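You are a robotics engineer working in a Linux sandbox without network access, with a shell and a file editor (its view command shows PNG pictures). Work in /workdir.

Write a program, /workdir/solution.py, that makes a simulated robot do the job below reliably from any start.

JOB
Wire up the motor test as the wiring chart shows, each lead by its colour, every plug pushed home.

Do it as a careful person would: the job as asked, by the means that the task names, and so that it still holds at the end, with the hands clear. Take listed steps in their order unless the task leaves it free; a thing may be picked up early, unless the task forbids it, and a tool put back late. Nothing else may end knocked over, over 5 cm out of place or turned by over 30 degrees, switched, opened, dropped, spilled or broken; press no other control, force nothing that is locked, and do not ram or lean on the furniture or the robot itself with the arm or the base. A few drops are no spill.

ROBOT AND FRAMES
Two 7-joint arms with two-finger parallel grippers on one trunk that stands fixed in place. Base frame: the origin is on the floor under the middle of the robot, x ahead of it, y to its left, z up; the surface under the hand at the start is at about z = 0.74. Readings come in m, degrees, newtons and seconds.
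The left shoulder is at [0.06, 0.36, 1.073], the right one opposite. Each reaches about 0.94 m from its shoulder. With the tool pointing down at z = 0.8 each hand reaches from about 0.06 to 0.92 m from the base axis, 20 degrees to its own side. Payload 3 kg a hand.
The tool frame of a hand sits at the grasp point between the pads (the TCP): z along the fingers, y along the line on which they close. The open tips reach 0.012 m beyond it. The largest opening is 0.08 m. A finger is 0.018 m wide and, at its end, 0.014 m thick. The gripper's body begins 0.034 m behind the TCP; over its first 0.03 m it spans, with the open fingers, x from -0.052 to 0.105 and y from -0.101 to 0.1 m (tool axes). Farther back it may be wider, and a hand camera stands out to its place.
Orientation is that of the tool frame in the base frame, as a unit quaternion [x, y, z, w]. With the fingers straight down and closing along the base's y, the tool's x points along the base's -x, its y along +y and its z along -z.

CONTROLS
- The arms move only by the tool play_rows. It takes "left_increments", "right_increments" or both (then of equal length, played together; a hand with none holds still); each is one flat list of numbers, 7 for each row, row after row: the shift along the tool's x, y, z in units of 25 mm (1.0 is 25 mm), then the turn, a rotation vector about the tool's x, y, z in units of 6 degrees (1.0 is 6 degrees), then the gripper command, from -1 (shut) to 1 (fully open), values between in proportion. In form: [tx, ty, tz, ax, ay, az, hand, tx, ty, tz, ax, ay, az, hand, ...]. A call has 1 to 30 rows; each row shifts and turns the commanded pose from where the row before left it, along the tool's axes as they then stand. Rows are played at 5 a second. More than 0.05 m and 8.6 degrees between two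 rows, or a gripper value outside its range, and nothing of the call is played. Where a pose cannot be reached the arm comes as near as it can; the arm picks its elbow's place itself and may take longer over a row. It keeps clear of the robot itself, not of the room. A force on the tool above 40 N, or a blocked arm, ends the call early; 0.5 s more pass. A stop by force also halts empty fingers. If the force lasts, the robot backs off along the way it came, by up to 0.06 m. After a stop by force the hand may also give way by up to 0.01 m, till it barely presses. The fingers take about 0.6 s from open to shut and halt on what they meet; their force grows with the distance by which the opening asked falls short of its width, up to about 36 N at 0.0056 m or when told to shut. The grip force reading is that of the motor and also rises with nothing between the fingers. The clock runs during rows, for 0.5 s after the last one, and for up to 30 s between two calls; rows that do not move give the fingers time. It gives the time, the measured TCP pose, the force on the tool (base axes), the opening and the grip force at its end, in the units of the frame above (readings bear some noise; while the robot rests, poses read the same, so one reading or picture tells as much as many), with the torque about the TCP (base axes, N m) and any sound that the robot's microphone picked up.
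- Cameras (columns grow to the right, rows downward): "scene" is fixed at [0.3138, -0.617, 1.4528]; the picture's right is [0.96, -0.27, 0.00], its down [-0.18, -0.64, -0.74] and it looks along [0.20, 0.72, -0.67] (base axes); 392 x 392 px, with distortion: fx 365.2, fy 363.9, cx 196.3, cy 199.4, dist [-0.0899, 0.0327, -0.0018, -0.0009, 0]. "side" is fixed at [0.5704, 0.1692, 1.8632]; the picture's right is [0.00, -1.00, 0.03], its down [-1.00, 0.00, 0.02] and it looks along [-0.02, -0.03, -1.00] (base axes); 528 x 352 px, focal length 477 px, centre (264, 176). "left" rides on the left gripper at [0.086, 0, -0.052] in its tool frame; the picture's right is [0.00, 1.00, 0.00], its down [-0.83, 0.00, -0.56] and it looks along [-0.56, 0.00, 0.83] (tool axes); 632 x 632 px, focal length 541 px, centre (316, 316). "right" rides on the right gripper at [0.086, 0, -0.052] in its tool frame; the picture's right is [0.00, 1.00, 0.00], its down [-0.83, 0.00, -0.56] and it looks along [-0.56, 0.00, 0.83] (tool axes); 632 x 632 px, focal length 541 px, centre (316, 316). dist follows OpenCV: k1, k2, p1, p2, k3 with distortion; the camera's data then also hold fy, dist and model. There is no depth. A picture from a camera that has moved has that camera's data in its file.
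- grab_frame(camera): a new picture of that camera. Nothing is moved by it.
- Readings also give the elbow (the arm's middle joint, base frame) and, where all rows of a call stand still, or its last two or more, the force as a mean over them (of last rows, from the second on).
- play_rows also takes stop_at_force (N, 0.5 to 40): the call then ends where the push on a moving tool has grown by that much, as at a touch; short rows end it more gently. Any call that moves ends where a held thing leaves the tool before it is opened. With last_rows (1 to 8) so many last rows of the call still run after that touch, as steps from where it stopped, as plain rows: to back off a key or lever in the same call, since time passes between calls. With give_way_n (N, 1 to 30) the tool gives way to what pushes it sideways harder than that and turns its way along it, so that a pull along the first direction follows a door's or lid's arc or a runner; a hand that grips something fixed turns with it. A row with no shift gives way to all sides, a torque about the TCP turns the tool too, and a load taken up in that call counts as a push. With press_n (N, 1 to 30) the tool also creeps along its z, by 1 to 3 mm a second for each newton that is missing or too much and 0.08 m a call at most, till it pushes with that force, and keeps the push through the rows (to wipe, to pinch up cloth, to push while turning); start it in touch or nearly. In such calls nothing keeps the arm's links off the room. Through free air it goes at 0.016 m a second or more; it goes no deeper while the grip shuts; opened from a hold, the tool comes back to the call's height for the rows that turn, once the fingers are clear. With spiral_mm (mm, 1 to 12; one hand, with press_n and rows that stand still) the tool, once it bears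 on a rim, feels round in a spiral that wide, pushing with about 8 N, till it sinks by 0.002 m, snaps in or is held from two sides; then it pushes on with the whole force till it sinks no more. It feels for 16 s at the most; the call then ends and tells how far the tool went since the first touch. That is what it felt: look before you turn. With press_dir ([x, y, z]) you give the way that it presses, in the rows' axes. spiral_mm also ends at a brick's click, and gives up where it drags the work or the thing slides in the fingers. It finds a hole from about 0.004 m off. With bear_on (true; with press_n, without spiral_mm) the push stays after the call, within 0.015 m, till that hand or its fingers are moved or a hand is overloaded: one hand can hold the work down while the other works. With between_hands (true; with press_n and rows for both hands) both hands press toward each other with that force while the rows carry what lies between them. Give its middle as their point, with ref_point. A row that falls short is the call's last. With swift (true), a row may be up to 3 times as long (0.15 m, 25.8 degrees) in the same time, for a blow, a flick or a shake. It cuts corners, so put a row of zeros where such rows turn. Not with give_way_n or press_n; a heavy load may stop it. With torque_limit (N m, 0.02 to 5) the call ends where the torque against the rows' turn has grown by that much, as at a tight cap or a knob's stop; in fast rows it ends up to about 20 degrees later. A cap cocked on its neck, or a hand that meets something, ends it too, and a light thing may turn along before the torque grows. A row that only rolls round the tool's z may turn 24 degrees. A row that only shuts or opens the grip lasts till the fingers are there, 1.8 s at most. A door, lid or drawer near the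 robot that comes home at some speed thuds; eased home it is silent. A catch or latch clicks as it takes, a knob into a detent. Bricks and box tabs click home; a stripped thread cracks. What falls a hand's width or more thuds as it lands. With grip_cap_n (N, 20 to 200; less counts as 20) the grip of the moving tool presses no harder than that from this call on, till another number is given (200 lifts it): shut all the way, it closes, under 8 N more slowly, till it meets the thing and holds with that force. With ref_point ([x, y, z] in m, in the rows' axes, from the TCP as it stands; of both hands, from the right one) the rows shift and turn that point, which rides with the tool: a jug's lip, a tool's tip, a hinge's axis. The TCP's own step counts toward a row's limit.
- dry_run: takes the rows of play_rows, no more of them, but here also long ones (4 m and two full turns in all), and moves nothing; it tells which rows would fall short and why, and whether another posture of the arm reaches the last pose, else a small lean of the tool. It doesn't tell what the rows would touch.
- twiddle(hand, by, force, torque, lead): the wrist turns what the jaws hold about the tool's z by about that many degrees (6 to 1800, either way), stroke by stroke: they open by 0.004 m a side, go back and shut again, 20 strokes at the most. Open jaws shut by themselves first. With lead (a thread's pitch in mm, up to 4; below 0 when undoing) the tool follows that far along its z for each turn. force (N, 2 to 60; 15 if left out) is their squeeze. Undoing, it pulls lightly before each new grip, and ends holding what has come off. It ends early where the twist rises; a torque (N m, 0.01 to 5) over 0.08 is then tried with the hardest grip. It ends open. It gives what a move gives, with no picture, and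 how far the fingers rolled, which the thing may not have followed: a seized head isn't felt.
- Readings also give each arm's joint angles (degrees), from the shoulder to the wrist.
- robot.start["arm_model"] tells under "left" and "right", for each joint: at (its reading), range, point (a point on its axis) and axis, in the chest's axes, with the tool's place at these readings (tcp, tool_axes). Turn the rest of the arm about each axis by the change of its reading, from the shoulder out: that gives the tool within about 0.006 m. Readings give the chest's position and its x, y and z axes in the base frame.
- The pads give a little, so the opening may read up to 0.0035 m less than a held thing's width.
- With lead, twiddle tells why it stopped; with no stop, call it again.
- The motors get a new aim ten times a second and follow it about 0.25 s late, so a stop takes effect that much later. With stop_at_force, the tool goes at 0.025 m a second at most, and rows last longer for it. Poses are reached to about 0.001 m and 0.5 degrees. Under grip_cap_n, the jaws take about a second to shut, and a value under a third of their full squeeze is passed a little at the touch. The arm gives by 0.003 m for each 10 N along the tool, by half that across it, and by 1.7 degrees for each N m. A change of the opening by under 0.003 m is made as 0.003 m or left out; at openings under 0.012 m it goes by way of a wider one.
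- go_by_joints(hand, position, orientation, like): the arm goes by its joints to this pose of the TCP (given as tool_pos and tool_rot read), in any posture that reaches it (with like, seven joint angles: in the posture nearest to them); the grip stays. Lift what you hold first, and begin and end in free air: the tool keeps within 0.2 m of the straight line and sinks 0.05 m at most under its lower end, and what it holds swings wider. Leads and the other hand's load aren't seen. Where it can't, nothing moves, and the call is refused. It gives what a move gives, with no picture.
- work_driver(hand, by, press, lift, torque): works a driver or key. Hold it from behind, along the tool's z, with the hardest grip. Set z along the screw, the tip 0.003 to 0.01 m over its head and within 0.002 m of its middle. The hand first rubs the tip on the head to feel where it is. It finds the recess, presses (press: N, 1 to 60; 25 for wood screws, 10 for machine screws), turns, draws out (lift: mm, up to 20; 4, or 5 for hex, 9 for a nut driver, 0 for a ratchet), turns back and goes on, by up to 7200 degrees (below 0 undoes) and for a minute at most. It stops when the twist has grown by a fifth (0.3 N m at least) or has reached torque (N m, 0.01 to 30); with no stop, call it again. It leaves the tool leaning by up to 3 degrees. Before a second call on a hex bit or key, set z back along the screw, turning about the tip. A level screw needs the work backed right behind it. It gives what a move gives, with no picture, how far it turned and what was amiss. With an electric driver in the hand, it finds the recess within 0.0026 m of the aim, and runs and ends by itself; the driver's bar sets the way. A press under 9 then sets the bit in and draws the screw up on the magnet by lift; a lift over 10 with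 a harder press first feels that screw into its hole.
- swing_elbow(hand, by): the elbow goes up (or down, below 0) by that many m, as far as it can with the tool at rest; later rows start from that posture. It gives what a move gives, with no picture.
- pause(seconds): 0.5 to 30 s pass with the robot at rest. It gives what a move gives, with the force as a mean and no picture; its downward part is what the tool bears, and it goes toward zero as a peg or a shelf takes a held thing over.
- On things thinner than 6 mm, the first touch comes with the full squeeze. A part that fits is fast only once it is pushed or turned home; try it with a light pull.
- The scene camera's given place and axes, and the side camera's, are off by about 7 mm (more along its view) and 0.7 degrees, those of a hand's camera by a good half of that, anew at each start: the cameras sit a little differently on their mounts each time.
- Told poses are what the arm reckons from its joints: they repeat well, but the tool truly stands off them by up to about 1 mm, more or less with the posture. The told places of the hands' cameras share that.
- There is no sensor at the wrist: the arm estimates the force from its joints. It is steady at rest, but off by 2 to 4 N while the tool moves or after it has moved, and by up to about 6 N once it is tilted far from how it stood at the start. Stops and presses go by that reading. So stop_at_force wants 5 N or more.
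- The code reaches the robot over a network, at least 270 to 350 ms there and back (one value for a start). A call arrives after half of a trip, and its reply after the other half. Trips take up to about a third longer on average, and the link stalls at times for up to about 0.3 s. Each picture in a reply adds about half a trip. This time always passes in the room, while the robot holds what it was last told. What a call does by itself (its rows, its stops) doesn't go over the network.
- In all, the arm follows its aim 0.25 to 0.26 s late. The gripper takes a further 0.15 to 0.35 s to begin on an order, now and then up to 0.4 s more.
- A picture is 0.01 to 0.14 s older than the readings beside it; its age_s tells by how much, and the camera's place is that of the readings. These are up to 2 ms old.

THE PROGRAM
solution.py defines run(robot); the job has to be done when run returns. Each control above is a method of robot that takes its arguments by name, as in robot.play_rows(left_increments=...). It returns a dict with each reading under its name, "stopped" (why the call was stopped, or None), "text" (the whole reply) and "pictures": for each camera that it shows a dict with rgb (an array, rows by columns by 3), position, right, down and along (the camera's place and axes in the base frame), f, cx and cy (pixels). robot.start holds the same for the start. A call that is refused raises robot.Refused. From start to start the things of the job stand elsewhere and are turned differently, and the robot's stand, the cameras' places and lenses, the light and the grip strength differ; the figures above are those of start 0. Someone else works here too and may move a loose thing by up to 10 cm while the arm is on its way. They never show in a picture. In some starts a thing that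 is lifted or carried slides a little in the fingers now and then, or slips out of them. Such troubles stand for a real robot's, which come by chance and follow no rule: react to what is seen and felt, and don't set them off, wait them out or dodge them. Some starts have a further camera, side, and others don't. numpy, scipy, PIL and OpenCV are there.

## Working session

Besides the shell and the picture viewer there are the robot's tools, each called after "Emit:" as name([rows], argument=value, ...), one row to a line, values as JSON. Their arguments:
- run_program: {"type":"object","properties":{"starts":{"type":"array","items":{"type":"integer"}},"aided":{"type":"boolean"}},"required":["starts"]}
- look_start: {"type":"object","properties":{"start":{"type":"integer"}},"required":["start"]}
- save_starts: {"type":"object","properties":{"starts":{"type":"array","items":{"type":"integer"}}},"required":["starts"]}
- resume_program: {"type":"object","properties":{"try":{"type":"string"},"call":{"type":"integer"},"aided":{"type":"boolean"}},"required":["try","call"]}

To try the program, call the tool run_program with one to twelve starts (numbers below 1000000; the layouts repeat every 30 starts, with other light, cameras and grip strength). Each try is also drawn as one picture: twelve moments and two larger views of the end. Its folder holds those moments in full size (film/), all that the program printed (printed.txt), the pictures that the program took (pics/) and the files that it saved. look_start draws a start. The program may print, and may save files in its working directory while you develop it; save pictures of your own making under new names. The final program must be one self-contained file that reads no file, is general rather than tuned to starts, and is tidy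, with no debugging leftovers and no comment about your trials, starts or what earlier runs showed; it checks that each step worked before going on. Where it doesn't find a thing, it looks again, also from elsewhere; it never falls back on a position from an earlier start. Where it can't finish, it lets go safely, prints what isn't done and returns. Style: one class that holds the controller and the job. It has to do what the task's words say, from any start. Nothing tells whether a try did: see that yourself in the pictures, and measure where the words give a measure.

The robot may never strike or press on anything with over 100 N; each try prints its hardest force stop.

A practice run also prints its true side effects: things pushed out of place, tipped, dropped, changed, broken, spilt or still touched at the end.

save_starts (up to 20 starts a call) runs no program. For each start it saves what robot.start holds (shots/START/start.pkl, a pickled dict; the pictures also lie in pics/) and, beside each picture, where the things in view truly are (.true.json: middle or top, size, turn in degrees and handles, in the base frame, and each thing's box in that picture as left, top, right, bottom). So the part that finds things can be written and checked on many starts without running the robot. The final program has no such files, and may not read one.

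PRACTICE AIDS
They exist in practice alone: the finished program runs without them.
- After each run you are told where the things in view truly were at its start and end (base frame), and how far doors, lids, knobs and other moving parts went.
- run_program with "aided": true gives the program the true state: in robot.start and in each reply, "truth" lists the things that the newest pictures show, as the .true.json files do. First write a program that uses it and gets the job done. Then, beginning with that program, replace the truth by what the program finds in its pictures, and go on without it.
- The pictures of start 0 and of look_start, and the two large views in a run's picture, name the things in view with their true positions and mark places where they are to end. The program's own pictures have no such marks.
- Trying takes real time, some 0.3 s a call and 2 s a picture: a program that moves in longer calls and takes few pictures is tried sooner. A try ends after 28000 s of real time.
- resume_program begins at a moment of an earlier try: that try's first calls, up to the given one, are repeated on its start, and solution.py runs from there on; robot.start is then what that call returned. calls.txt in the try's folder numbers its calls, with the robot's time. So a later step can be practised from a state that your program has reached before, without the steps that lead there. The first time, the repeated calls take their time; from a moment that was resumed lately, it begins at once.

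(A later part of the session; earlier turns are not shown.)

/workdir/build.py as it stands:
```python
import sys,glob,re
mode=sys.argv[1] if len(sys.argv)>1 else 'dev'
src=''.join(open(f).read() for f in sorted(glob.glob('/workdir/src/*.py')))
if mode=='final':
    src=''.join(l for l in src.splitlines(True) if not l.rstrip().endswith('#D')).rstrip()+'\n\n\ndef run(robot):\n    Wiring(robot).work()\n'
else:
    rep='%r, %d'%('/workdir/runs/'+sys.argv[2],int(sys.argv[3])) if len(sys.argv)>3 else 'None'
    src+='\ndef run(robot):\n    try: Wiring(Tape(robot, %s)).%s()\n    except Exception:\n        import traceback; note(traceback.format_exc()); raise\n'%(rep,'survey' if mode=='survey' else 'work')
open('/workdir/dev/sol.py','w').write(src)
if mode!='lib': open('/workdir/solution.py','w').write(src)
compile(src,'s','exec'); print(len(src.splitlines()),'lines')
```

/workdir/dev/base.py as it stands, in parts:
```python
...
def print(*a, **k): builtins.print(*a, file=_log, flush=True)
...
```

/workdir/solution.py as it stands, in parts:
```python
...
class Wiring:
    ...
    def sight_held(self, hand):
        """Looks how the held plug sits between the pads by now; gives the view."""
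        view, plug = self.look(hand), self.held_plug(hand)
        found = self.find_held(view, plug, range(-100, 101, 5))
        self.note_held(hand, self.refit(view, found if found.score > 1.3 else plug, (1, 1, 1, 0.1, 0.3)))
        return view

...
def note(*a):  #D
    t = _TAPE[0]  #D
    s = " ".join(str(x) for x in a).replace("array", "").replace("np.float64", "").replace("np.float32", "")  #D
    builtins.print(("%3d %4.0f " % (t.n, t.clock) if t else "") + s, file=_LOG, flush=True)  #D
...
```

```bash
cd /workdir && cat src/c_vision.py | sed -n 270,520p; cat src/z_dev.py
```

```text
            for i, j in peaks(score, 2, int(0.015 * size)):
                dots.append(Thing(colour=colour, score=score[i, j], place=on_plane(
                    view, (j, i), foot, unit(np.array([-1.0, 0.0, 0.6])))))
        note("dots", [(d.colour[:3], round(float(d.score), 2)) for d in dots])  #D
        if min(dot.score for dot in dots) < 0.55:
            return {}

        def misfit(row):
            places = np.array([dot.place for dot in row])
            return np.linalg.svd(places - places.mean(0))[1][1]

        back = sorted(min(combinations(dots, 6), key=misfit), key=lambda dot: -dot.place[1])
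        along = unit(back[-1].place - back[0].place)
        front = sorted((dot for dot in dots if all(dot is not b for b in back)), key=lambda dot: dot.place @ along)

        def depth(dot):
            return np.linalg.norm(np.cross(dot.place - back[0].place, along))

        note('chart', misfit(back), [d.colour[:3] for d in back], [(d.colour[:3], round(depth(d), 3)) for d in front])  #D
        if misfit(back) > 0.022 or min(depth(dot) for dot in front) < 0.02:
            return {}
        order = back + sorted(front[:2], key=depth) + sorted(front[2:4], key=depth) + front[4:]
        names = BACK_ROW + ["stand A", "stand C", "stand B", "stand D", "voltmeter NEG", "voltmeter POS"]
        return {colour: [name for name, dot in zip(names, order) if dot.colour == colour] for colour in LEADS}

    def find_plugs(self, view, colour, ground=TABLE):
        """The plugs of a colour that lie flat on ground of this height, the clearest first."""
        share = self.share(view, colour) * view.free
        steps = np.arange(-0.4, 0.4, 0.0015)
        floor = lattice(steps, steps) + on_plane(view, view.centre, (ground + RADIUS) * UP)
        where = pixels(view, floor)
        image, shown = sample(share, where), sample(self.off_solids(view, ground, 0), where) > 0.5
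        middles = floor[shown & (blur(image, 2) > 0.5) & (blur(image, 10) < 0.6)]
        middles = middles[(self.ground(middles) == ground) & within(middles, WORKTOP)]
        layers = np.dstack([share, np.maximum(share, 0.5 * (1 - view.free))]) - 0.5

        def mean(layer, xs, ys, angle):
            points = lattice(np.linspace(*xs), [y * side for y in ys for side in (-1, 1)]).reshape(-1, 3)
            return sample(layers, pixels(view, middles[:, None] + points @ turned(angle).T))[..., layer].mean(1) + 0.5

        scores = np.zeros((36, len(middles)))
        for k in range(36 if len(middles) else 0):
            barrel = mean(0, (-0.012, 0.012, 7), (0.001, 0.004), k * 10)
            flanks = mean(1, (-0.017, 0.017, 8), (0.0085, 0.011), k * 10)
            front = mean(1, (0.019, 0.026, 3), (0.003, 0.005), k * 10)
            neck = mean(0, (-0.028, -0.017, 5), (0.001,), k * 10)
            shoulders = mean(1, (-0.031, -0.022, 3), (0.005, 0.0075), k * 10)
            scores[k] = (barrel - flanks) * (1 - 0.8 * front) * (1 - 0.7 * shoulders) * (0.4 + 0.6 * neck)
        plugs = []
        while len(plugs) < 6 and scores.size and scores.max() > 0.3:
            k, n = np.unravel_index(scores.argmax(), scores.shape)
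            axis = heading(k * 10)
            guess = Thing(colour=colour, front=middles[n] + axis * BARREL / 2, axis=axis)
            plug = self.fit_plug(view, guess, turned(k * 10), (3, 3, 0.3, 1, 10))
            plug.score = scores[k, n] * (0.6 * plug.sides + 0.4 * plug.face) * (0.4 + 0.3 * sum(self.ends(view, plug)))
            plug.ground = ground
            plug.parts = (scores[k, n], *self.ends(view, plug))  #D
            plugs.append(plug)
            scores[:, within((middles - middles[n]) @ turned(k * 10), (-0.028, 0.015, -0.008, 0.008))] = 0
        return sorted((plug for plug in plugs if plug.score > 0.2), key=lambda plug: -plug.score)

    def plugs_in(self, view, colour, ground):
        """The same, worked out once for each view, and each with its view."""
        if (colour, ground) not in view.plugs:
            view.plugs[colour, ground] = self.find_plugs(view, colour, ground)
        return [Thing(view=view, **vars(plug)) for plug in view.plugs[colour, ground]]

    def follow_cable(self, plug):
        """Follows the cable behind a lying plug; yields the length from the barrel, the place and the way."""
        share, bends = blur(self.share(plug.view, plug.colour) * plug.view.free, 1), np.arange(-40, 41, 4)
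        place, angle = plug.front - plug.axis * 0.042 - UP * 0.003, bearing(-plug.axis)
        for length in np.arange(0.035, 0.17, 0.007):
            ways = np.array([heading(angle + bend) for bend in bends])
            ahead = place + ways[:, None] * np.linspace(0.004, 0.016, 7)[:, None]
            seen = sample(share, pixels(plug.view, ahead)).mean(1) - 0.002 * np.abs(bends)
            if seen.max() < 0.2:
                return
            angle += bends[seen.argmax()]
            place = place + 0.007 * heading(angle)
            yield length, place, angle

    def ends(self, view, plug):
        """How clearly a lying plug has a pin before it and a cable behind it, each from 0 to 1."""
        frame = turned(bearing(plug.axis))
        lines = lattice(np.linspace(0.002, 0.022, 9), (0, -0.005, 0.005)).swapaxes(0, 1)
        tails = np.array([lines @ turned(180 + bend).T + [-back, shift, -0.002] for bend in range(-120, 121, 6)
                          for back in (0.04, 0.046) for shift in (-0.002, 0, 0.002)])
        where = pixels(view, plug.front + tails @ frame.T)
        if plug.colour == "black":
            seen = -sample(view.tones[..., 2], where) / 0.4
        else:
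            seen = sample(self.share(view, plug.colour), where) / 0.6
        ridge = np.where(sample(view.free, where[:, 0]) > 0.5, np.clip(seen[:, 0] - seen[:, 1:].max(1), 0, 1), 0.6)
        strip = lattice(np.linspace(0.006, 0.012, 5), [-0.0045, -0.001, 0, 0.001, 0.0045])
        tones = sample(view.tones * np.float32([1, 1, 0.15]), pixels(view, plug.front + strip @ frame.T))
        contrast = np.linalg.norm(tones[:, 1:4, None] - tones[:, None, ::4], axis=3).min(2).max(1)
        return float(np.clip(contrast / 0.07, 0, 1).mean()), float(ridge.mean(1).max())

    @staticmethod
    def outline(view, front, axis):
        """Pixels on a plug's outline and their outward normals, for one pose or many."""
        along, radius, angle, end = SPOTS.T[..., None]
        axis = axis[..., None, :]
        centres = front[..., None, :] + along * axis
        ahead = ((view.place - centres) * axis).sum(-1, keepdims=True)
        toward = view.place - centres - ahead * axis
        grazing = np.minimum(radius / np.linalg.norm(toward, axis=-1, keepdims=True), 0.99)
        near = np.where(end == 0, grazing, -np.sign(ahead) * end * np.cos(np.radians(angle)))
        radial = near * unit(toward) + np.sign(angle) * np.sqrt(1 - near ** 2) * np.cross(axis, unit(toward))
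        points = centres + radius * radial
        tangent = np.where(end == 0, axis, np.cross(axis, radial))
        outward = np.where(end == 0, radial, end * axis)
        where = pixels(view, points)
        normal = unit(pixels(view, points + 1e-4 * tangent) - where)[..., ::-1] * [1, -1]
        return where, normal * np.sign(((pixels(view, points + 1e-4 * outward) - where) * normal).sum(-1))[..., None]

    def trace(self, view, colour, where, normal, scope):
        """Moves outline pixels along their normals onto the barrel's edge; tells how sure each is."""
        offsets = np.arange(-scope, scope + 0.01, 0.5)
        normal = normal[:, None]
        line = where[:, None] + offsets[:, None] * normal
        outside, inside = np.sqrt(sample(self.balanced(view), [line + 1.2 * normal, line - 1.2 * normal]))
        contrast = np.linalg.norm(outside - inside, axis=2)
        share = self.share(view, colour)
        drop = sample(share, line - 3 * normal) - sample(share, line + 3 * normal)
        merit = (np.minimum(contrast, 2 + 0.2 * contrast) * np.clip(drop + 0.1, 0, 0.5)
                 * np.exp(-0.5 * (offsets / scope) ** 2))
        rough = offsets[merit.argmax(1)]
        weight = (contrast * np.exp(-0.5 * ((offsets - rough[:, None]) / 2) ** 2)) ** 4 + 1e-9
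        offset = (weight * offsets).sum(1) / weight.sum(1)
        return where + offset[:, None] * normal[:, 0], np.clip((merit.max(1) - 0.15) / 0.4, 0, 1)

    def fit_plug(self, view, plug, frame, leeway):
        """Fits a barrel to the edges in a view.

        The frame's first axis lies along the plug. The leeway is how far off the guess may be: in
        shifts along the frame's axes (mm), then in turns about its second and third (degrees).
        """
        leeway = np.array(leeway, float)

        def posed(x):
            axis = Rotation.from_rotvec(frame @ [0, x[3], x[4]], degrees=True).apply(plug.axis)
            return plug.front + frame @ x[:3] / 1000 + (axis - plug.axis) * BARREL / 2, axis

        def misses(x):
            return ((self.outline(view, *posed(x))[0] - edges) * normals).sum(1)

        def residuals(x):
            miss = misses(x)
            return np.append(0.85 * trust * np.sign(miss) * np.sqrt(np.log1p(miss ** 2)), x / leeway)

        x = np.zeros(5)
        for scope in (0.004, 0.002, 0.0008):
            where, normals = self.outline(view, *posed(x))
            edges, trust = self.trace(view, plug.colour, where, normals,
                                      2 + scope * view.focal / np.linalg.norm(view.place - plug.front))
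            trust[ON_PIN] = 0
            x = least_squares(residuals, x, x_scale=leeway, max_nfev=15, xtol=1e-3, ftol=1e-3).x
        agree = trust * (np.abs(misses(x)) < 1.5)
        front, axis = posed(x)
        return Thing(colour=plug.colour, front=front, axis=axis,
                     sides=float(agree[PARTS == "sides"].mean()), face=float(agree[PARTS == "face"].mean()))

    def edges(self, view, colour, columns):
        """Edge strength in 16 directions: of the edges that lead out of this colour, and of all."""
        def slopes(image):
            return np.stack([cv2.Sobel(image, cv2.CV_32F, *order)[:, columns] / 8 for order in ((1, 0), (0, 1))], -1)

        light = slopes(np.sqrt(blur(self.balanced(view), 1)))
        own = slopes(blur(-1.5 * view.tones[..., 2] if colour == "black" else self.share(view, colour), 1.5))
        maps = []
        for angle in np.arange(16) * 22.5:
            across, along = turned(angle).T[:2, :2].astype("f4")
            step = np.maximum(np.linalg.norm(light @ across, axis=2) - 0.7 * np.linalg.norm(light @ along, axis=2), 0)
            strength = 1.25 * step / (step + 0.25)
            maps.append([strength * np.clip(own @ across / -0.04, 0, 1), strength])
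        return np.array(maps)

    def find_held(self, view, plug, turns):
        """Finds a plug between the pads, where it may have slid and turned by one of these angles."""
        side, middle = view.tool_axes[:, 1], self.middle(plug)
        sight = unit(middle - view.place)
        frame = np.array([np.cross(side, sight), sight, side]) / 1000
        first = int(np.clip(pixels(view, middle)[0] - 100, 0, view.free.shape[1] - 200))
        sharp = self.edges(view, plug.colour, slice(first, first + 200))
        broad = np.array([[cv2.dilate(image, np.ones((5, 7))) for image in pair] for pair in sharp])
        share = blur(self.share(view, plug.colour), 2) - 0.5

        def posed(x):
            axes = Rotation.from_rotvec(x[:, 3:] * side, degrees=True).apply(plug.axis)
            return middle + x[:, :3] @ frame + axes * BARREL / 2, axes

        def merit(x, maps):
            fronts, axes = posed(x)
            where, normal = self.outline(view, fronts, axes)
            way = np.round(np.arctan2(normal[..., 1], normal[..., 0]) * 8 / np.pi).astype(int) % 16
            column, row = np.clip(np.round(where) - [first, 0], 0, [199, len(share) - 1]).astype(int).transpose(2, 0, 1)
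            cosine = axes @ -sight
            sine = np.sqrt(1 - cosine ** 2)
            shown = ~ON_PIN | (np.outer(sine, SPOTS[:, 0] - 0.0005) > -RADIUS * cosine[:, None])
            seen = maps[way, ON_PIN.astype(int), row, column] * shown
            left, right = np.split((seen - 0.45 * shown)[:, PARTS == "pin"], 2, 1)
            neck, pin = (sample(share, pixels(view, fronts + axes * length)) for length in (-0.04, 0.01))
            shift = x[:, :3] @ frame
            sag = np.abs((np.cross(axes, side) * shift).sum(1))
            return (sum(weight * seen[:, PARTS == part].mean(1)
                        for part, weight in (("sides", 1), ("face", 1.2), ("back", 0.8), ("tip", 0.5)))
                    + 0.06 * sine * (left + right + 2 * np.minimum(left, right)).sum(1) + 0.3 * (neck - pin)
                    - 0.012 * np.minimum(np.abs(x[:, 3]), 20 + 0.2 * np.abs(x[:, 3]))
                    - 30 * np.linalg.norm(shift, axis=1) - 60 * np.minimum(sag, 0.004))

        grid = np.array(list(product(range(-10, 11), (-4, 0, 4), (-1, 0, 1), turns)), float)
        scores = np.concatenate([merit(part, broad) for part in np.array_split(grid, 21)])
        found, chance = [], np.random.default_rng(0)
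        for _ in range(4):
            best = grid[scores.argmax()]
            scores[(np.abs(grid - best) < [2.5, 9, 9, 11]).all(1)] = -np.inf
            for spread in (1, 0.6, 0.35, 0.2):
                near = best + chance.normal(size=(200, 4)) * [0.6, 2, 0.5, 3 * (len(turns) > 1)] * spread
                best = near[np.argsort(merit(near, sharp))[-8:]].mean(0)
            found.append(best)
        fronts, axes = posed(np.array(found))
        scores = merit(np.array(found), sharp)
        return Thing(colour=plug.colour, front=fronts[scores.argmax()], axis=axes[scores.argmax()], score=scores.max())

    def ground(self, points):
        """Height of the table or of the box top under these points."""
        height = np.full(points.shape[:-1], TABLE)
        for name, box in self.boxes.items():
            height[within((points - box.place) @ turned(box.yaw), BOXES[name]["body"])] = BOXES[name]["top"]
        return height

    def off_solids(self, view, ground=TABLE, margin=0.005):
        """Mask of the pixels that show no box or seated plug that rises above this ground."""
        mask = np.ones(view.free.shape, "f4")
        for origin, yaw, (x0, x1, y0, y1), top in self.solids():
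            if top > ground:
                corners = np.array(list(product((x0 - margin, x1 + margin), (y0 - margin, y1 + margin), (ground, top))))
                where = pixels(view, corners @ turned(yaw).T + origin * [1, 1, 0])
                cv2.fillConvexPoly(mask, cv2.convexHull(np.clip(where, -1e4, 1e4).astype("i4")), 0.0)
        return mask

    def stands_at(self, view, place, colour):
        """How much of an upright plug a view shows at this place, from 0 to 1."""
        steps = np.arange(-0.006, 0.0061, 0.002)
        feet = lattice(steps, steps).reshape(-1, 1, 3) + place
        where = pixels(view, feet + np.linspace(0.003, 0.036, 12)[:, None] * UP)
        return float(sample(blur(self.share(view, colour) * view.free, 2), where).mean(1).max())

import os, pickle, time, builtins  #D
np.set_printoptions(precision=4, suppress=True, linewidth=250)  #D
_LOG = open("log.txt", "a") if "/runs/" in os.getcwd() else None  #D
_TAPE = [None]  #D
def note(*a):  #D
    t = _TAPE[0]  #D
    s = " ".join(str(x) for x in a).replace("array", "").replace("np.float64", "").replace("np.float32", "")  #D
    builtins.print(("%3d %4.0f " % (t.n, t.clock) if t else "") + s, file=_LOG, flush=True)  #D
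class Tape:  #D
    def __init__(s, robot, replay=None, upto=0):  #D
        s.r, s.n, s.clock, s.upto, s.truth = robot, 0, 0, upto, None  #D
        s.Refused = robot.Refused if robot else KeyError  #D
        s.old = []  #D
        if replay:  #D
            f = open(replay + "/tape.pkl", "rb")  #D
            try:  #D
                while len(s.old) <= upto: s.old.append(pickle.load(f))  #D
            except EOFError: pass  #D
        s.out = open("tape.pkl", "wb") if robot else None  #D
        s.start = s.keep("start", {}, None if replay else robot.start)  #D
        _TAPE[0] = s  #D
    def keep(s, name, kw, reply):  #D
        if reply is None:  #D
            name0, kw, packed = s.old[s.n]  #D
            assert name0 == name, (s.n, name0, name)  #D
            reply = packed if isinstance(packed, str) else dict(packed, pictures={k: dict(p, rgb=cv2.imdecode(p["rgb"], 1)) for k, p in packed.get("pictures", {}).items()})  #D
        else:  #D
            packed = reply if isinstance(reply, str) else dict(reply, pictures={k: dict(p, rgb=cv2.imencode(".png", p["rgb"])[1]) for k, p in (reply.get("pictures") or {}).items()})  #D
        if s.out: pickle.dump((name, kw, packed), s.out); s.out.flush()  #D
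        if isinstance(reply, str): raise s.Refused(reply)  #D
        s.clock = reply.get("clock", s.clock) or s.clock; s.truth = reply.get("truth", s.truth)  #D
        return reply  #D
    def __getattr__(s, name):  #D
        def call(**kw):  #D
            s.n += 1  #D
            if s.n <= s.upto and s.n < len(s.old): return s.keep(name, kw, None)  #D
            if s.r is None: raise SystemExit("end of tape")  #D
            try: reply = getattr(s.r, name)(**kw)  #D
            except s.Refused as e: reply = str(e)  #D
            return s.keep(name, kw, reply)  #D
        return call  #D
def true_plugs(colour):  #D
    t = _TAPE[0]  #D
    return [(x["centre"], x["yaw"] - 90, x["tilt"]) for x in (t and t.truth or []) if x["name"] == colour + " plug"]  #D
DEV_SETBACKS = 14  #D
```

```bash
cd /workdir && python3 build.py final && python3 - <<'E'
import ast,re
s=open('solution.py').read()
print(max(map(len,s.splitlines())), 'note(' in re.sub(r'note_held','',s), '#D' in s)
E
cp solution.py solution_final_043.py; python3 build.py dev && cp -r src src_043 && cd dev && timeout 200 python3 mem.py 042_start100 30 2>&1 | tail -n 4 | cut -c1-200
```

```text
1760 lines
120 False False
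1847 lines
 26   77    move left [0.6061 0.016  0.849 ] [-88.   0. -25.] err [ -0.8   0.5 -45.9] F [ 1.9 -1.8 -1.4] w 0.07 q [ 10  39  21 113  26  21 -86]
 27   79    move left [0.6053 0.0165 0.97  ] [-88.  -0. -25.] err [   1.7    0.6 -166.8] F [ 5.2 -2.  -0.7] w 0.0416 q [ 10  39  21 112  26  21 -86]
{'develop': 0.3, 'match_box': 9.8, 'occupied': 0.6, 'map_table': 1.1, 'read_chart': 0.3, 'find_plugs': 8.0, 'easiest': 0.2} cpu 21.843961915 rss 235.12890625
diverged/end at 28
```

Emit:
run_program(starts=[90,91,92,93,94,95,96,97,99,104,116,119])

```text
start 90: the program ran to its end; ended at 1104 s after 513 calls; force stops 1, the hardest at 40 N; side effects: none; picture: runs/043_start90/film.png
truly, at the start (base frame, m): red lead middle [0.726, 0.484, 0.742]; red plug middle [0.602, 0.433, 0.746], turned -59.0 degrees; red plug middle [0.623, 0.399, 0.746], turned -59.0 degrees; yellow lead middle [0.561, -0.293, 0.742]; yellow plug middle [0.443, -0.228, 0.746], turned -110.0 degrees; yellow plug middle [0.429, -0.266, 0.746], turned -110.0 degrees; blue lead middle [0.674, 0.565, 0.752]; blue plug middle [0.559, 0.538, 0.746], turned -76.0 degrees; blue plug middle [0.569, 0.499, 0.746], turned -76.0 degrees; black lead middle [0.733, -0.154, 0.742]; black plug middle [0.599, -0.155, 0.746], turned -81.0 degrees; black plug middle [0.605, -0.194, 0.746], turned -81.0 degrees; green lead middle [0.551, 0.154, 0.742]; green plug middle [0.44, 0.229, 0.746], turned -116.0 degrees; green plug middle [0.423, 0.193, 0.746], turned -116.0 degrees; purple lead middle [0.667, -0.231, 0.742]
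truly, at the end (base frame, m): red lead middle [0.602, 0.133, 0.828]; red plug middle [0.674, 0.173, 0.821], turned 91.0 degrees; red plug middle [0.695, 0.094, 0.801], turned 120.0 degrees; yellow lead middle [0.686, -0.066, 0.808]; yellow plug middle [0.695, 0.046, 0.801], turned -27.0 degrees; yellow plug middle [0.674, -0.078, 0.801], turned 92.0 degrees; blue lead middle [0.584, 0.01, 0.822]; blue plug middle [0.674, -0.022, 0.801], turned -75.0 degrees; blue plug middle [0.594, 0.061, 0.783], turned 166.0 degrees; black lead middle [0.598, 0.29, 0.791]; black plug middle [0.673, 0.243, 0.821], turned -45.0 degrees; black plug middle [0.596, 0.25, 0.783], turned 112.0 degrees; green lead middle [0.448, 0.0, 0.784]; green plug middle [0.534, 0.061, 0.783], turned 79.0 degrees; green plug middle [0.499, -0.073, 0.801], turned 80.0 degrees; purple lead middle [0.48, 0.12, 0.802]
All plugs are home as the chart shows.

start 91: the program ran to its end; ended at 1220 s after 553 calls; force stops 0; side effects: none; picture: runs/043_start91/film.png
truly, at the start (base frame, m): red lead middle [0.563, 0.351, 0.742]; red plug middle [0.439, 0.302, 0.746], turned -60.0 degrees; red plug middle [0.459, 0.267, 0.746], turned -60.0 degrees; yellow lead middle [0.733, -0.451, 0.742]; yellow plug middle [0.631, -0.363, 0.746], turned -122.0 degrees; yellow plug middle [0.61, -0.396, 0.746], turned -122.0 degrees; blue lead middle [0.734, 0.477, 0.742]; blue plug middle [0.6, 0.472, 0.746], turned -79.0 degrees; blue plug middle [0.608, 0.433, 0.746], turned -79.0 degrees; black lead middle [0.595, -0.187, 0.742]; black plug middle [0.463, -0.161, 0.746], turned -92.0 degrees; black plug middle [0.462, -0.201, 0.746], turned -92.0 degrees; green lead middle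 [0.695, 0.21, 0.742]; green plug middle [0.585, 0.286, 0.746], turned -116.0 degrees; green plug middle [0.567, 0.25, 0.746], turned -116.0 degrees; purple lead middle [0.544, -0.293, 0.742]
truly, at the end (base frame, m): red lead middle [0.626, 0.071, 0.806]; red plug middle [0.686, 0.135, 0.821], turned 95.0 degrees; red plug middle [0.695, 0.042, 0.801], turned -118.0 degrees; yellow lead middle [0.622, -0.044, 0.827]; yellow plug middle [0.675, -0.13, 0.801], turned 85.0 degrees; yellow plug middle [0.694, -0.006, 0.801], turned -153.0 degrees; blue lead middle [0.576, -0.107, 0.823]; blue plug middle [0.674, -0.074, 0.801], turned -50.0 degrees; blue plug middle [0.584, -0.002, 0.783], turned 172.0 degrees; black lead middle [0.607, 0.223, 0.789]; black plug middle [0.593, 0.188, 0.783], turned 110.0 degrees; black plug middle [0.684, 0.205, 0.821], turned -101.0 degrees; green lead middle [0.466, -0.107, 0.79]; green plug middle [0.528, -0.135, 0.801], turned -175.0 degrees; green plug middle [0.525, 0.001, 0.783], turned 28.0 degrees; purple lead middle [0.513, 0.038, 0.804]
All plugs are home as the chart shows.

start 92: the program ran to its end; ended at 1830 s after 925 calls; force stops 0; side effects: none; picture: runs/043_start92/film.png
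truly, at the start (base frame, m): red lead middle [0.844, 0.317, 0.743]; red plug middle [0.725, 0.366, 0.746], turned -116.0 degrees; red plug middle [0.708, 0.33, 0.746], turned -115.0 degrees; yellow lead middle [0.661, -0.34, 0.743]; yellow plug middle [0.531, -0.376, 0.746], turned -64.0 degrees; yellow plug middle [0.549, -0.412, 0.746], turned -67.0 degrees; blue lead middle [0.614, 0.292, 0.742]; blue plug middle [0.485, 0.327, 0.746], turned -97.0 degrees; blue plug middle [0.48, 0.287, 0.746], turned -97.0 degrees; black lead middle [0.587, -0.191, 0.742]; black plug middle [0.484, -0.105, 0.746], turned -121.0 degrees; black plug middle [0.463, -0.14, 0.746], turned -121.0 degrees; green lead middle [0.755, 0.297, 0.743]; green plug middle [0.62, 0.295, 0.746], turned -82.0 degrees; green plug middle [0.628, 0.256, 0.746], turned -78.0 degrees; purple lead middle [0.721, -0.309, 0.745]
truly, at the end (base frame, m): red lead middle [0.67, 0.118, 0.831]; red plug middle [0.737, 0.138, 0.821], turned 92.0 degrees; red plug middle [0.745, 0.044, 0.801], turned 172.0 degrees; yellow lead middle [0.71, -0.1, 0.826]; yellow plug middle [0.749, -0.136, 0.801], turned -93.0 degrees; yellow plug middle [0.745, -0.004, 0.801], turned 106.0 degrees; blue lead middle [0.689, -0.085, 0.789]; blue plug middle [0.646, 0.012, 0.783], turned 172.0 degrees; blue plug middle [0.741, -0.08, 0.801], turned 108.0 degrees; black lead middle [0.641, 0.256, 0.803]; black plug middle [0.729, 0.208, 0.821], turned 30.0 degrees; black plug middle [0.65, 0.202, 0.783], turned 87.0 degrees; green lead middle [0.406, 0.035, 0.756]; green plug middle [0.586, 0.014, 0.783], turned 104.0 degrees; green plug middle [0.26, 0.077, 0.634], turned -35.0 degrees; purple lead middle [0.524, 0.075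, 0.793]
Setback: no green plug could be found and taken.
Setback: no green plug could be found and taken.
Setback: no green plug could be found and taken.
Setback: no green plug could be found and taken.
Setback: no green plug could be found and taken.
Setback: no green plug could be found and taken.
Setback: no green plug could be found and taken.
Setback: no green plug could be found and taken.
Setback: no green plug could be found and taken.
Setback: no green plug could be found and taken.
Setback: no green plug could be found and taken.
Setback: no green plug could be found and taken.
Not done: no green plug in voltmeter POS.

start 93: the program ran to its end; ended at 1233 s after 570 calls; force stops 0; side effects: none; picture: runs/043_start93/film.png
truly, at the start (base frame, m): red lead middle [0.737, 0.339, 0.743]; red plug middle [0.604, 0.328, 0.746], turned -81.0 degrees; red plug middle [0.612, 0.289, 0.746], turned -77.0 degrees; yellow lead middle [0.63, -0.406, 0.742]; yellow plug middle [0.496, -0.414, 0.746], turned -78.0 degrees; yellow plug middle [0.504, -0.453, 0.746], turned -78.0 degrees; blue lead middle [0.654, 0.375, 0.743]; blue plug middle [0.519, 0.394, 0.746], turned -90.0 degrees; blue plug middle [0.524, 0.354, 0.746], turned -88.0 degrees; black lead middle [0.579, -0.244, 0.742]; black plug middle [0.447, -0.278, 0.746], turned -51.0 degrees; black plug middle [0.472, -0.309, 0.746], turned -51.0 degrees; green lead middle [0.614, 0.198, 0.742]; green plug middle [0.491, 0.234, 0.746], turned -109.0 degrees; green plug middle [0.477, 0.195, 0.746], turned -109.0 degrees; purple lead middle [0.739, -0.331, 0.742]
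truly, at the end (base frame, m): red lead middle [0.634, 0.079, 0.831]; red plug middle [0.695, -0.006, 0.801], turned 49.0 degrees; red plug middle [0.673, 0.073, 0.821], turned -101.0 degrees; yellow lead middle [0.629, -0.099, 0.825]; yellow plug middle [0.683, -0.188, 0.801], turned 79.0 degrees; yellow plug middle [0.695, -0.054, 0.801], turned -113.0 degrees; blue lead middle [0.582, -0.163, 0.821]; blue plug middle [0.681, -0.132, 0.801], turned -30.0 degrees; blue plug middle [0.582, -0.062, 0.783], turned 175.0 degrees; black lead middle [0.613, 0.198, 0.789]; black plug middle [0.675, 0.143, 0.821], turned 52.0 degrees; black plug middle [0.588, 0.128, 0.783], turned -36.0 degrees; green lead middle [0.462, -0.12, 0.787]; green plug middle [0.522, -0.059, 0.783], turned 141.0 degrees; green plug middle [0.519, -0.193, 0.801], turned 115.0 degrees; purple lead middle [0.485, 0.002, 0.795]
All plugs are home as the chart shows.

start 94: the program ran to its end; ended at 1290 s after 586 calls; force stops 0; side effects: none; picture: runs/043_start94/film.png
truly, at the start (base frame, m): red lead middle [0.596, 0.24, 0.742]; red plug middle [0.48, 0.307, 0.746], turned -111.0 degrees; red plug middle [0.465, 0.269, 0.746], turned -112.0 degrees; yellow lead middle [0.641, -0.294, 0.742]; yellow plug middle [0.512, -0.246, 0.746], turned -85.0 degrees; yellow plug middle [0.516, -0.286, 0.746], turned -85.0 degrees; blue lead middle [0.643, 0.436, 0.743]; blue plug middle [0.542, 0.524, 0.746], turned -124.0 degrees; blue plug middle [0.521, 0.49, 0.746], turned -118.0 degrees; black lead middle [0.602, -0.121, 0.742]; black plug middle [0.467, -0.147, 0.746], turned -58.0 degrees; black plug middle [0.489, -0.182, 0.746], turned -58.0 degrees; green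 lead middle [0.674, 0.421, 0.744]; green plug middle [0.544, 0.389, 0.746], turned -68.0 degrees; green plug middle [0.558, 0.353, 0.746], turned -63.0 degrees; purple lead middle [0.786, -0.224, 0.742]
truly, at the end (base frame, m): red lead middle [0.651, 0.164, 0.833]; red plug middle [0.723, 0.185, 0.821], turned 9.0 degrees; red plug middle [0.733, 0.091, 0.801], turned 44.0 degrees; yellow lead middle [0.665, -0.042, 0.821]; yellow plug middle [0.734, 0.043, 0.801], turned -55.0 degrees; yellow plug middle [0.734, -0.09, 0.801], turned 81.0 degrees; blue lead middle [0.681, -0.036, 0.807]; blue plug middle [0.647, 0.061, 0.783], turned 169.0 degrees; blue plug middle [0.74, -0.034, 0.801], turned 84.0 degrees; black lead middle [0.674, 0.302, 0.786]; black plug middle [0.729, 0.254, 0.821], turned -9.0 degrees; black plug middle [0.644, 0.251, 0.783], turned -12.0 degrees; green lead middle [0.509, -0.011, 0.791]; green plug middle [0.587, 0.06, 0.783], turned 96.0 degrees; green plug middle [0.564, -0.08, 0.801], turned 137.0 degrees; purple lead middle [0.523, 0.1, 0.791]
Setback: the red plug could not be lifted where it lay.
All plugs are home as the chart shows.

start 95: the program ran to its end; ended at 998 s after 483 calls; force stops 0; side effects: none; picture: runs/043_start95/film.png
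truly, at the start (base frame, m): red lead middle [0.652, 0.225, 0.742]; red plug middle [0.522, 0.259, 0.746], turned -96.0 degrees; red plug middle [0.518, 0.219, 0.746], turned -96.0 degrees; yellow lead middle [0.595, -0.421, 0.742]; yellow plug middle [0.467, -0.38, 0.746], turned -99.0 degrees; yellow plug middle [0.461, -0.42, 0.746], turned -99.0 degrees; blue lead middle [0.704, 0.383, 0.742]; blue plug middle [0.569, 0.372, 0.746], turned -53.0 degrees; blue plug middle [0.593, 0.339, 0.746], turned -53.0 degrees; black lead middle [0.811, -0.327, 0.742]; black plug middle [0.68, -0.298, 0.746], turned -94.0 degrees; black plug middle [0.677, -0.338, 0.746], turned -94.0 degrees; green lead middle [0.574, 0.24, 0.746]; green plug middle [0.452, 0.194, 0.746], turned -63.0 degrees; green plug middle [0.471, 0.157, 0.746], turned -63.0 degrees; purple lead middle [0.831, -0.408, 0.742]
truly, at the end (base frame, m): red lead middle [0.674, -0.067, 0.82]; red plug middle [0.723, 0.026, 0.821], turned 95.0 degrees; red plug middle [0.755, -0.062, 0.801], turned 141.0 degrees; yellow lead middle [0.664, -0.174, 0.824]; yellow plug middle [0.752, -0.11, 0.801], turned 99.0 degrees; yellow plug middle [0.727, -0.243, 0.801], turned 95.0 degrees; blue lead middle [0.61, -0.194, 0.814]; blue plug middle [0.723, -0.187, 0.801], turned 26.0 degrees; blue plug middle [0.622, -0.106, 0.783], turned 167.0 degrees; black lead middle [0.615, 0.124, 0.808]; black plug middle [0.724, 0.096, 0.821], turned -27.0 degrees; black plug middle [0.631, 0.084, 0.783], turned 116.0 degrees; green lead middle [0.472, -0.208, 0.795]; green plug middle [0.562, -0.103, 0.783], turned 101.0 degrees; green plug middle [0.518, -0.243, 0.801], turned -146.0 degrees; purple lead middle [0.488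, -0.038, 0.791]
All plugs are home as the chart shows.

start 96: the program ran to its end; ended at 1077 s after 507 calls; force stops 1, the hardest at 40 N; side effects: none; picture: runs/043_start96/film.png
truly, at the start (base frame, m): red lead middle [0.696, 0.452, 0.742]; red plug middle [0.569, 0.492, 0.746], turned -99.0 degrees; red plug middle [0.562, 0.453, 0.746], turned -99.0 degrees; yellow lead middle [0.584, -0.304, 0.742]; yellow plug middle [0.453, -0.273, 0.746], turned -95.0 degrees; yellow plug middle [0.45, -0.313, 0.746], turned -95.0 degrees; blue lead middle [0.557, 0.562, 0.742]; blue plug middle [0.424, 0.582, 0.746], turned -90.0 degrees; blue plug middle [0.424, 0.542, 0.746], turned -90.0 degrees; black lead middle [0.672, -0.213, 0.742]; black plug middle [0.583, -0.112, 0.746], turned -130.0 degrees; black plug middle [0.557, -0.143, 0.746], turned -130.0 degrees; green lead middle [0.477, 0.378, 0.742]; green plug middle [0.344, 0.348, 0.746], turned -59.0 degrees; green plug middle [0.365, 0.313, 0.746], turned -59.0 degrees; purple lead middle [0.532, -0.109, 0.745]
truly, at the end (base frame, m): red lead middle [0.629, 0.245, 0.827]; red plug middle [0.645, 0.147, 0.801], turned 5.0 degrees; red plug middle [0.64, 0.237, 0.821], turned 97.0 degrees; yellow lead middle [0.647, 0.029, 0.801]; yellow plug middle [0.645, -0.03, 0.801], turned 92.0 degrees; yellow plug middle [0.645, 0.099, 0.801], turned 129.0 degrees; blue lead middle [0.563, 0.107, 0.796]; blue plug middle [0.648, 0.026, 0.801], turned -60.0 degrees; blue plug middle [0.547, 0.104, 0.783], turned 165.0 degrees; black lead middle [0.594, 0.236, 0.802]; black plug middle [0.637, 0.307, 0.821], turned -20.0 degrees; black plug middle [0.544, 0.294, 0.783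], turned 115.0 degrees; green lead middle [0.433, 0.018, 0.792]; green plug middle [0.468, -0.049, 0.801], turned -65.0 degrees; green plug middle [0.487, 0.103, 0.783], turned 113.0 degrees; purple lead middle [0.446, 0.148, 0.799]
All plugs are home as the chart shows.

start 97: the program ran to its end; ended at 1149 s after 533 calls; force stops 0; side effects: none; picture: runs/043_start97/film.png
truly, at the start (base frame, m): red lead middle [0.596, 0.38, 0.742]; red plug middle [0.468, 0.339, 0.746], turned -64.0 degrees; red plug middle [0.486, 0.303, 0.746], turned -64.0 degrees; yellow lead middle [0.692, -0.356, 0.743]; yellow plug middle [0.558, -0.34, 0.746], turned -87.0 degrees; yellow plug middle [0.56, -0.38, 0.746], turned -87.0 degrees; blue lead middle [0.627, 0.456, 0.742]; blue plug middle [0.494, 0.427, 0.746], turned -61.0 degrees; blue plug middle [0.514, 0.393, 0.746], turned -61.0 degrees; black lead middle [0.618, -0.284, 0.742]; black plug middle [0.498, -0.223, 0.746], turned -108.0 degrees; black plug middle [0.485, -0.261, 0.746], turned -108.0 degrees; green lead middle [0.609, 0.149, 0.742]; green plug middle [0.504, 0.233, 0.746], turned -120.0 degrees; green plug middle [0.484, 0.198, 0.746], turned -120.0 degrees; purple lead middle [0.78, -0.344, 0.743]
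truly, at the end (base frame, m): red lead middle [0.697, 0.058, 0.809]; red plug middle [0.745, 0.044, 0.801], turned -30.0 degrees; red plug middle [0.743, 0.134, 0.821], turned 90.0 degrees; yellow lead middle [0.682, -0.046, 0.823]; yellow plug middle [0.745, -0.004, 0.801], turned 62.0 degrees; yellow plug middle [0.735, -0.135, 0.801], turned -98.0 degrees; blue lead middle [0.662, -0.115, 0.81]; blue plug middle [0.639, 0.006, 0.783], turned 152.0 degrees; blue plug middle [0.735, -0.079, 0.801], turned -172.0 degrees; black lead middle [0.645, 0.238, 0.796]; black plug middle [0.66, 0.195, 0.783], turned 105.0 degrees; green lead middle [0.526, -0.088, 0.796]; green plug middle [0.58, -0.136, 0.801], turned -135.0 degrees; green plug middle [0.579, 0.013, 0.783], turned -90.0 degrees; purple lead middle [0.533, 0.047, 0.793]; purple plug middle [0.57, -0.081, 0.801], turned 95.0 degrees
All plugs are home as the chart shows.

start 99: the program ran to its end; ended at 1062 s after 514 calls; force stops 0; side effects: none; picture: runs/043_start99/film.png
truly, at the start (base frame, m): red lead middle [0.576, 0.254, 0.743]; red plug middle [0.425, 0.257, 0.746], turned -82.0 degrees; red plug middle [0.467, 0.226, 0.746], turned -94.0 degrees; yellow lead middle [0.626, -0.418, 0.744]; yellow plug middle [0.493, -0.453, 0.746], turned -70.0 degrees; yellow plug middle [0.515, -0.489, 0.746], turned -72.0 degrees; blue lead middle [0.776, 0.305, 0.742]; blue plug middle [0.647, 0.34, 0.746], turned -97.0 degrees; blue plug middle [0.642, 0.301, 0.746], turned -97.0 degrees; black lead middle [0.71, -0.345, 0.743]; black plug middle [0.582, -0.287, 0.746], turned -107.0 degrees; black plug middle [0.583, -0.328, 0.746], turned -107.0 degrees; green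 lead middle [0.543, 0.193, 0.742]; green plug middle [0.415, 0.166, 0.746], turned -76.0 degrees; green plug middle [0.424, 0.126, 0.746], turned -67.0 degrees; purple lead middle [0.569, -0.4, 0.744]
truly, at the end (base frame, m): red lead middle [0.636, -0.039, 0.806]; red plug middle [0.716, -0.053, 0.801], turned -1.0 degrees; red plug middle [0.671, 0.032, 0.821], turned 94.0 degrees; yellow lead middle [0.622, -0.165, 0.825]; yellow plug middle [0.717, -0.101, 0.801], turned -62.0 degrees; yellow plug middle [0.685, -0.235, 0.801], turned 78.0 degrees; blue lead middle [0.575, -0.196, 0.817]; blue plug middle [0.685, -0.179, 0.801], turned -147.0 degrees; blue plug middle [0.582, -0.09, 0.783], turned 162.0 degrees; black lead middle [0.628, 0.173, 0.799]; black plug middle [0.675, 0.102, 0.821], turned -60.0 degrees; black plug middle [0.58, 0.1, 0.783], turned 14.0 degrees; green lead middle [0.444, -0.158, 0.791]; green plug middle [0.497, -0.218, 0.801], turned 61.0 degrees; green plug middle [0.522, -0.09, 0.783], turned 114.0 degrees; purple lead middle [0.447, -0.026, 0.79]
All plugs are home as the chart shows.

start 104: the program ran to its end; ended at 1250 s after 572 calls; force stops 0; side effects: none; picture: runs/043_start104/film.png
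truly, at the start (base frame, m): red lead middle [0.741, 0.33, 0.742]; red plug middle [0.607, 0.324, 0.746], turned -79.0 degrees; red plug middle [0.615, 0.284, 0.746], turned -79.0 degrees; yellow lead middle [0.777, -0.487, 0.742]; yellow plug middle [0.675, -0.4, 0.746], turned -122.0 degrees; yellow plug middle [0.654, -0.434, 0.746], turned -122.0 degrees; blue lead middle [0.552, 0.351, 0.742]; blue plug middle [0.444, 0.429, 0.746], turned -117.0 degrees; blue plug middle [0.425, 0.394, 0.746], turned -117.0 degrees; black lead middle [0.554, -0.225, 0.742]; black plug middle [0.426, -0.193, 0.746], turned -56.0 degrees; black plug middle [0.448, -0.227, 0.746], turned -56.0 degrees; green lead middle [0.731, 0.202, 0.742]; green plug middle [0.603, 0.242, 0.746], turned -98.0 degrees; green plug middle [0.597, 0.201, 0.746], turned -98.0 degrees; purple lead middle [0.584, -0.434, 0.742]
truly, at the end (base frame, m): red lead middle [0.604, 0.048, 0.838]; red plug middle [0.695, -0.006, 0.801], turned 11.0 degrees; red plug middle [0.678, 0.093, 0.821], turned 96.0 degrees; yellow lead middle [0.627, -0.155, 0.822]; yellow plug middle [0.695, -0.054, 0.801], turned -97.0 degrees; yellow plug middle [0.682, -0.186, 0.801], turned 86.0 degrees; blue lead middle [0.572, -0.121, 0.829]; blue plug middle [0.675, -0.131, 0.801], turned -45.0 degrees; blue plug middle [0.585, -0.048, 0.783], turned 171.0 degrees; black lead middle [0.576, 0.156, 0.8]; black plug middle [0.593, 0.142, 0.783], turned -71.0 degrees; black plug middle [0.658, 0.159, 0.821], turned -114.0 degrees; green lead middle [0.467, -0.099, 0.789]; green plug middle [0.519, -0.185, 0.801], turned -81.0 degrees; green plug middle [0.525, -0.045, 0.783], turned -78.0 degrees; purple lead middle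 [0.488, 0.014, 0.797]
All plugs are home as the chart shows.

start 116: the program ran to its end; ended at 992 s after 464 calls; force stops 0; side effects: none; picture: runs/043_start116/film.png
truly, at the start (base frame, m): red lead middle [0.574, 0.334, 0.742]; red plug middle [0.447, 0.291, 0.746], turned -69.0 degrees; red plug middle [0.465, 0.256, 0.746], turned -62.0 degrees; yellow lead middle [0.585, -0.396, 0.742]; yellow plug middle [0.485, -0.306, 0.746], turned -124.0 degrees; yellow plug middle [0.463, -0.339, 0.746], turned -124.0 degrees; blue lead middle [0.629, 0.391, 0.743]; blue plug middle [0.502, 0.435, 0.746], turned -102.0 degrees; blue plug middle [0.496, 0.397, 0.746], turned -94.0 degrees; black lead middle [0.77, -0.251, 0.742]; black plug middle [0.638, -0.227, 0.746], turned -92.0 degrees; black plug middle [0.637, -0.267, 0.746], turned -92.0 degrees; green lead middle [0.684, 0.297, 0.742]; green plug middle [0.551, 0.281, 0.746], turned -75.0 degrees; green plug middle [0.562, 0.242, 0.746], turned -75.0 degrees; purple lead middle [0.648, -0.289, 0.742]
truly, at the end (base frame, m): red lead middle [0.727, 0.086, 0.825]; red plug middle [0.734, 0.086, 0.821], turned 90.0 degrees; red plug middle [0.758, 0.004, 0.801], turned -140.0 degrees; yellow lead middle [0.681, -0.084, 0.823]; yellow plug middle [0.731, -0.181, 0.801], turned 93.0 degrees; yellow plug middle [0.763, -0.044, 0.801], turned -149.0 degrees; blue lead middle [0.674, -0.125, 0.807]; blue plug middle [0.634, -0.036, 0.783], turned 162.0 degrees; blue plug middle [0.729, -0.125, 0.801], turned 98.0 degrees; black lead middle [0.665, 0.227, 0.8]; black plug middle [0.724, 0.156, 0.821], turned -58.0 degrees; black plug middle [0.644, 0.154, 0.783], turned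 19.0 degrees; green lead middle [0.509, -0.118, 0.794]; green plug middle [0.56, -0.173, 0.801], turned -9.0 degrees; green plug middle [0.574, -0.033, 0.783], turned 112.0 degrees; purple lead middle [0.53, 0.027, 0.787]
All plugs are home as the chart shows.

start 119: the program ran to its end; ended at 1327 s after 610 calls; force stops 1, the hardest at 47 N; side effects: none; picture: runs/043_start119/film.png
truly, at the start (base frame, m): red lead middle [0.652, 0.17, 0.746]; red plug middle [0.53, 0.146, 0.746], turned -89.0 degrees; red plug middle [0.531, 0.105, 0.746], turned -89.0 degrees; yellow lead middle [0.783, -0.456, 0.742]; yellow plug middle [0.652, -0.483, 0.746], turned -70.0 degrees; yellow plug middle [0.666, -0.521, 0.746], turned -70.0 degrees; blue lead middle [0.83, 0.369, 0.742]; blue plug middle [0.694, 0.356, 0.746], turned -66.0 degrees; blue plug middle [0.71, 0.319, 0.746], turned -66.0 degrees; black lead middle [0.64, -0.295, 0.742]; black plug middle [0.505, -0.314, 0.746], turned -60.0 degrees; black plug middle [0.525, -0.35, 0.746], turned -60.0 degrees; green lead middle [0.734, 0.134, 0.742]; green plug middle [0.613, 0.193, 0.746], turned -108.0 degrees; green plug middle [0.601, 0.155, 0.746], turned -108.0 degrees; purple lead middle [0.736, -0.381, 0.742]
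truly, at the end (base frame, m): red lead middle [0.77, -0.065, 0.787]; red plug middle [0.793, 0.024, 0.821], turned 106.0 degrees; yellow lead middle [0.736, -0.164, 0.802]; yellow plug middle [0.805, -0.233, 0.801], turned 101.0 degrees; yellow plug middle [0.813, -0.105, 0.801], turned 152.0 degrees; blue lead middle [0.683, -0.16, 0.813]; blue plug middle [0.805, -0.177, 0.801], turned 80.0 degrees; black lead middle [0.721, 0.158, 0.803]; black plug middle [0.708, 0.09, 0.783], turned 65.0 degrees; green lead middle [0.566, -0.158, 0.793]; green plug middle [0.643, -0.098, 0.783], turned 9.0 degrees; green plug middle [0.605, -0.242, 0.801], turned 60.0 degrees; purple lead middle [0.596, -0.039, 0.795]; purple plug middle [0.648, 0.092, 0.783], turned -75.0 degrees; purple plug middle [0.607, -0.186, 0.801], turned 81.0 degrees; brown knob middle [0.645, 0.495, 0.75], turned -90.0 degrees
All plugs are home as the chart shows.
```

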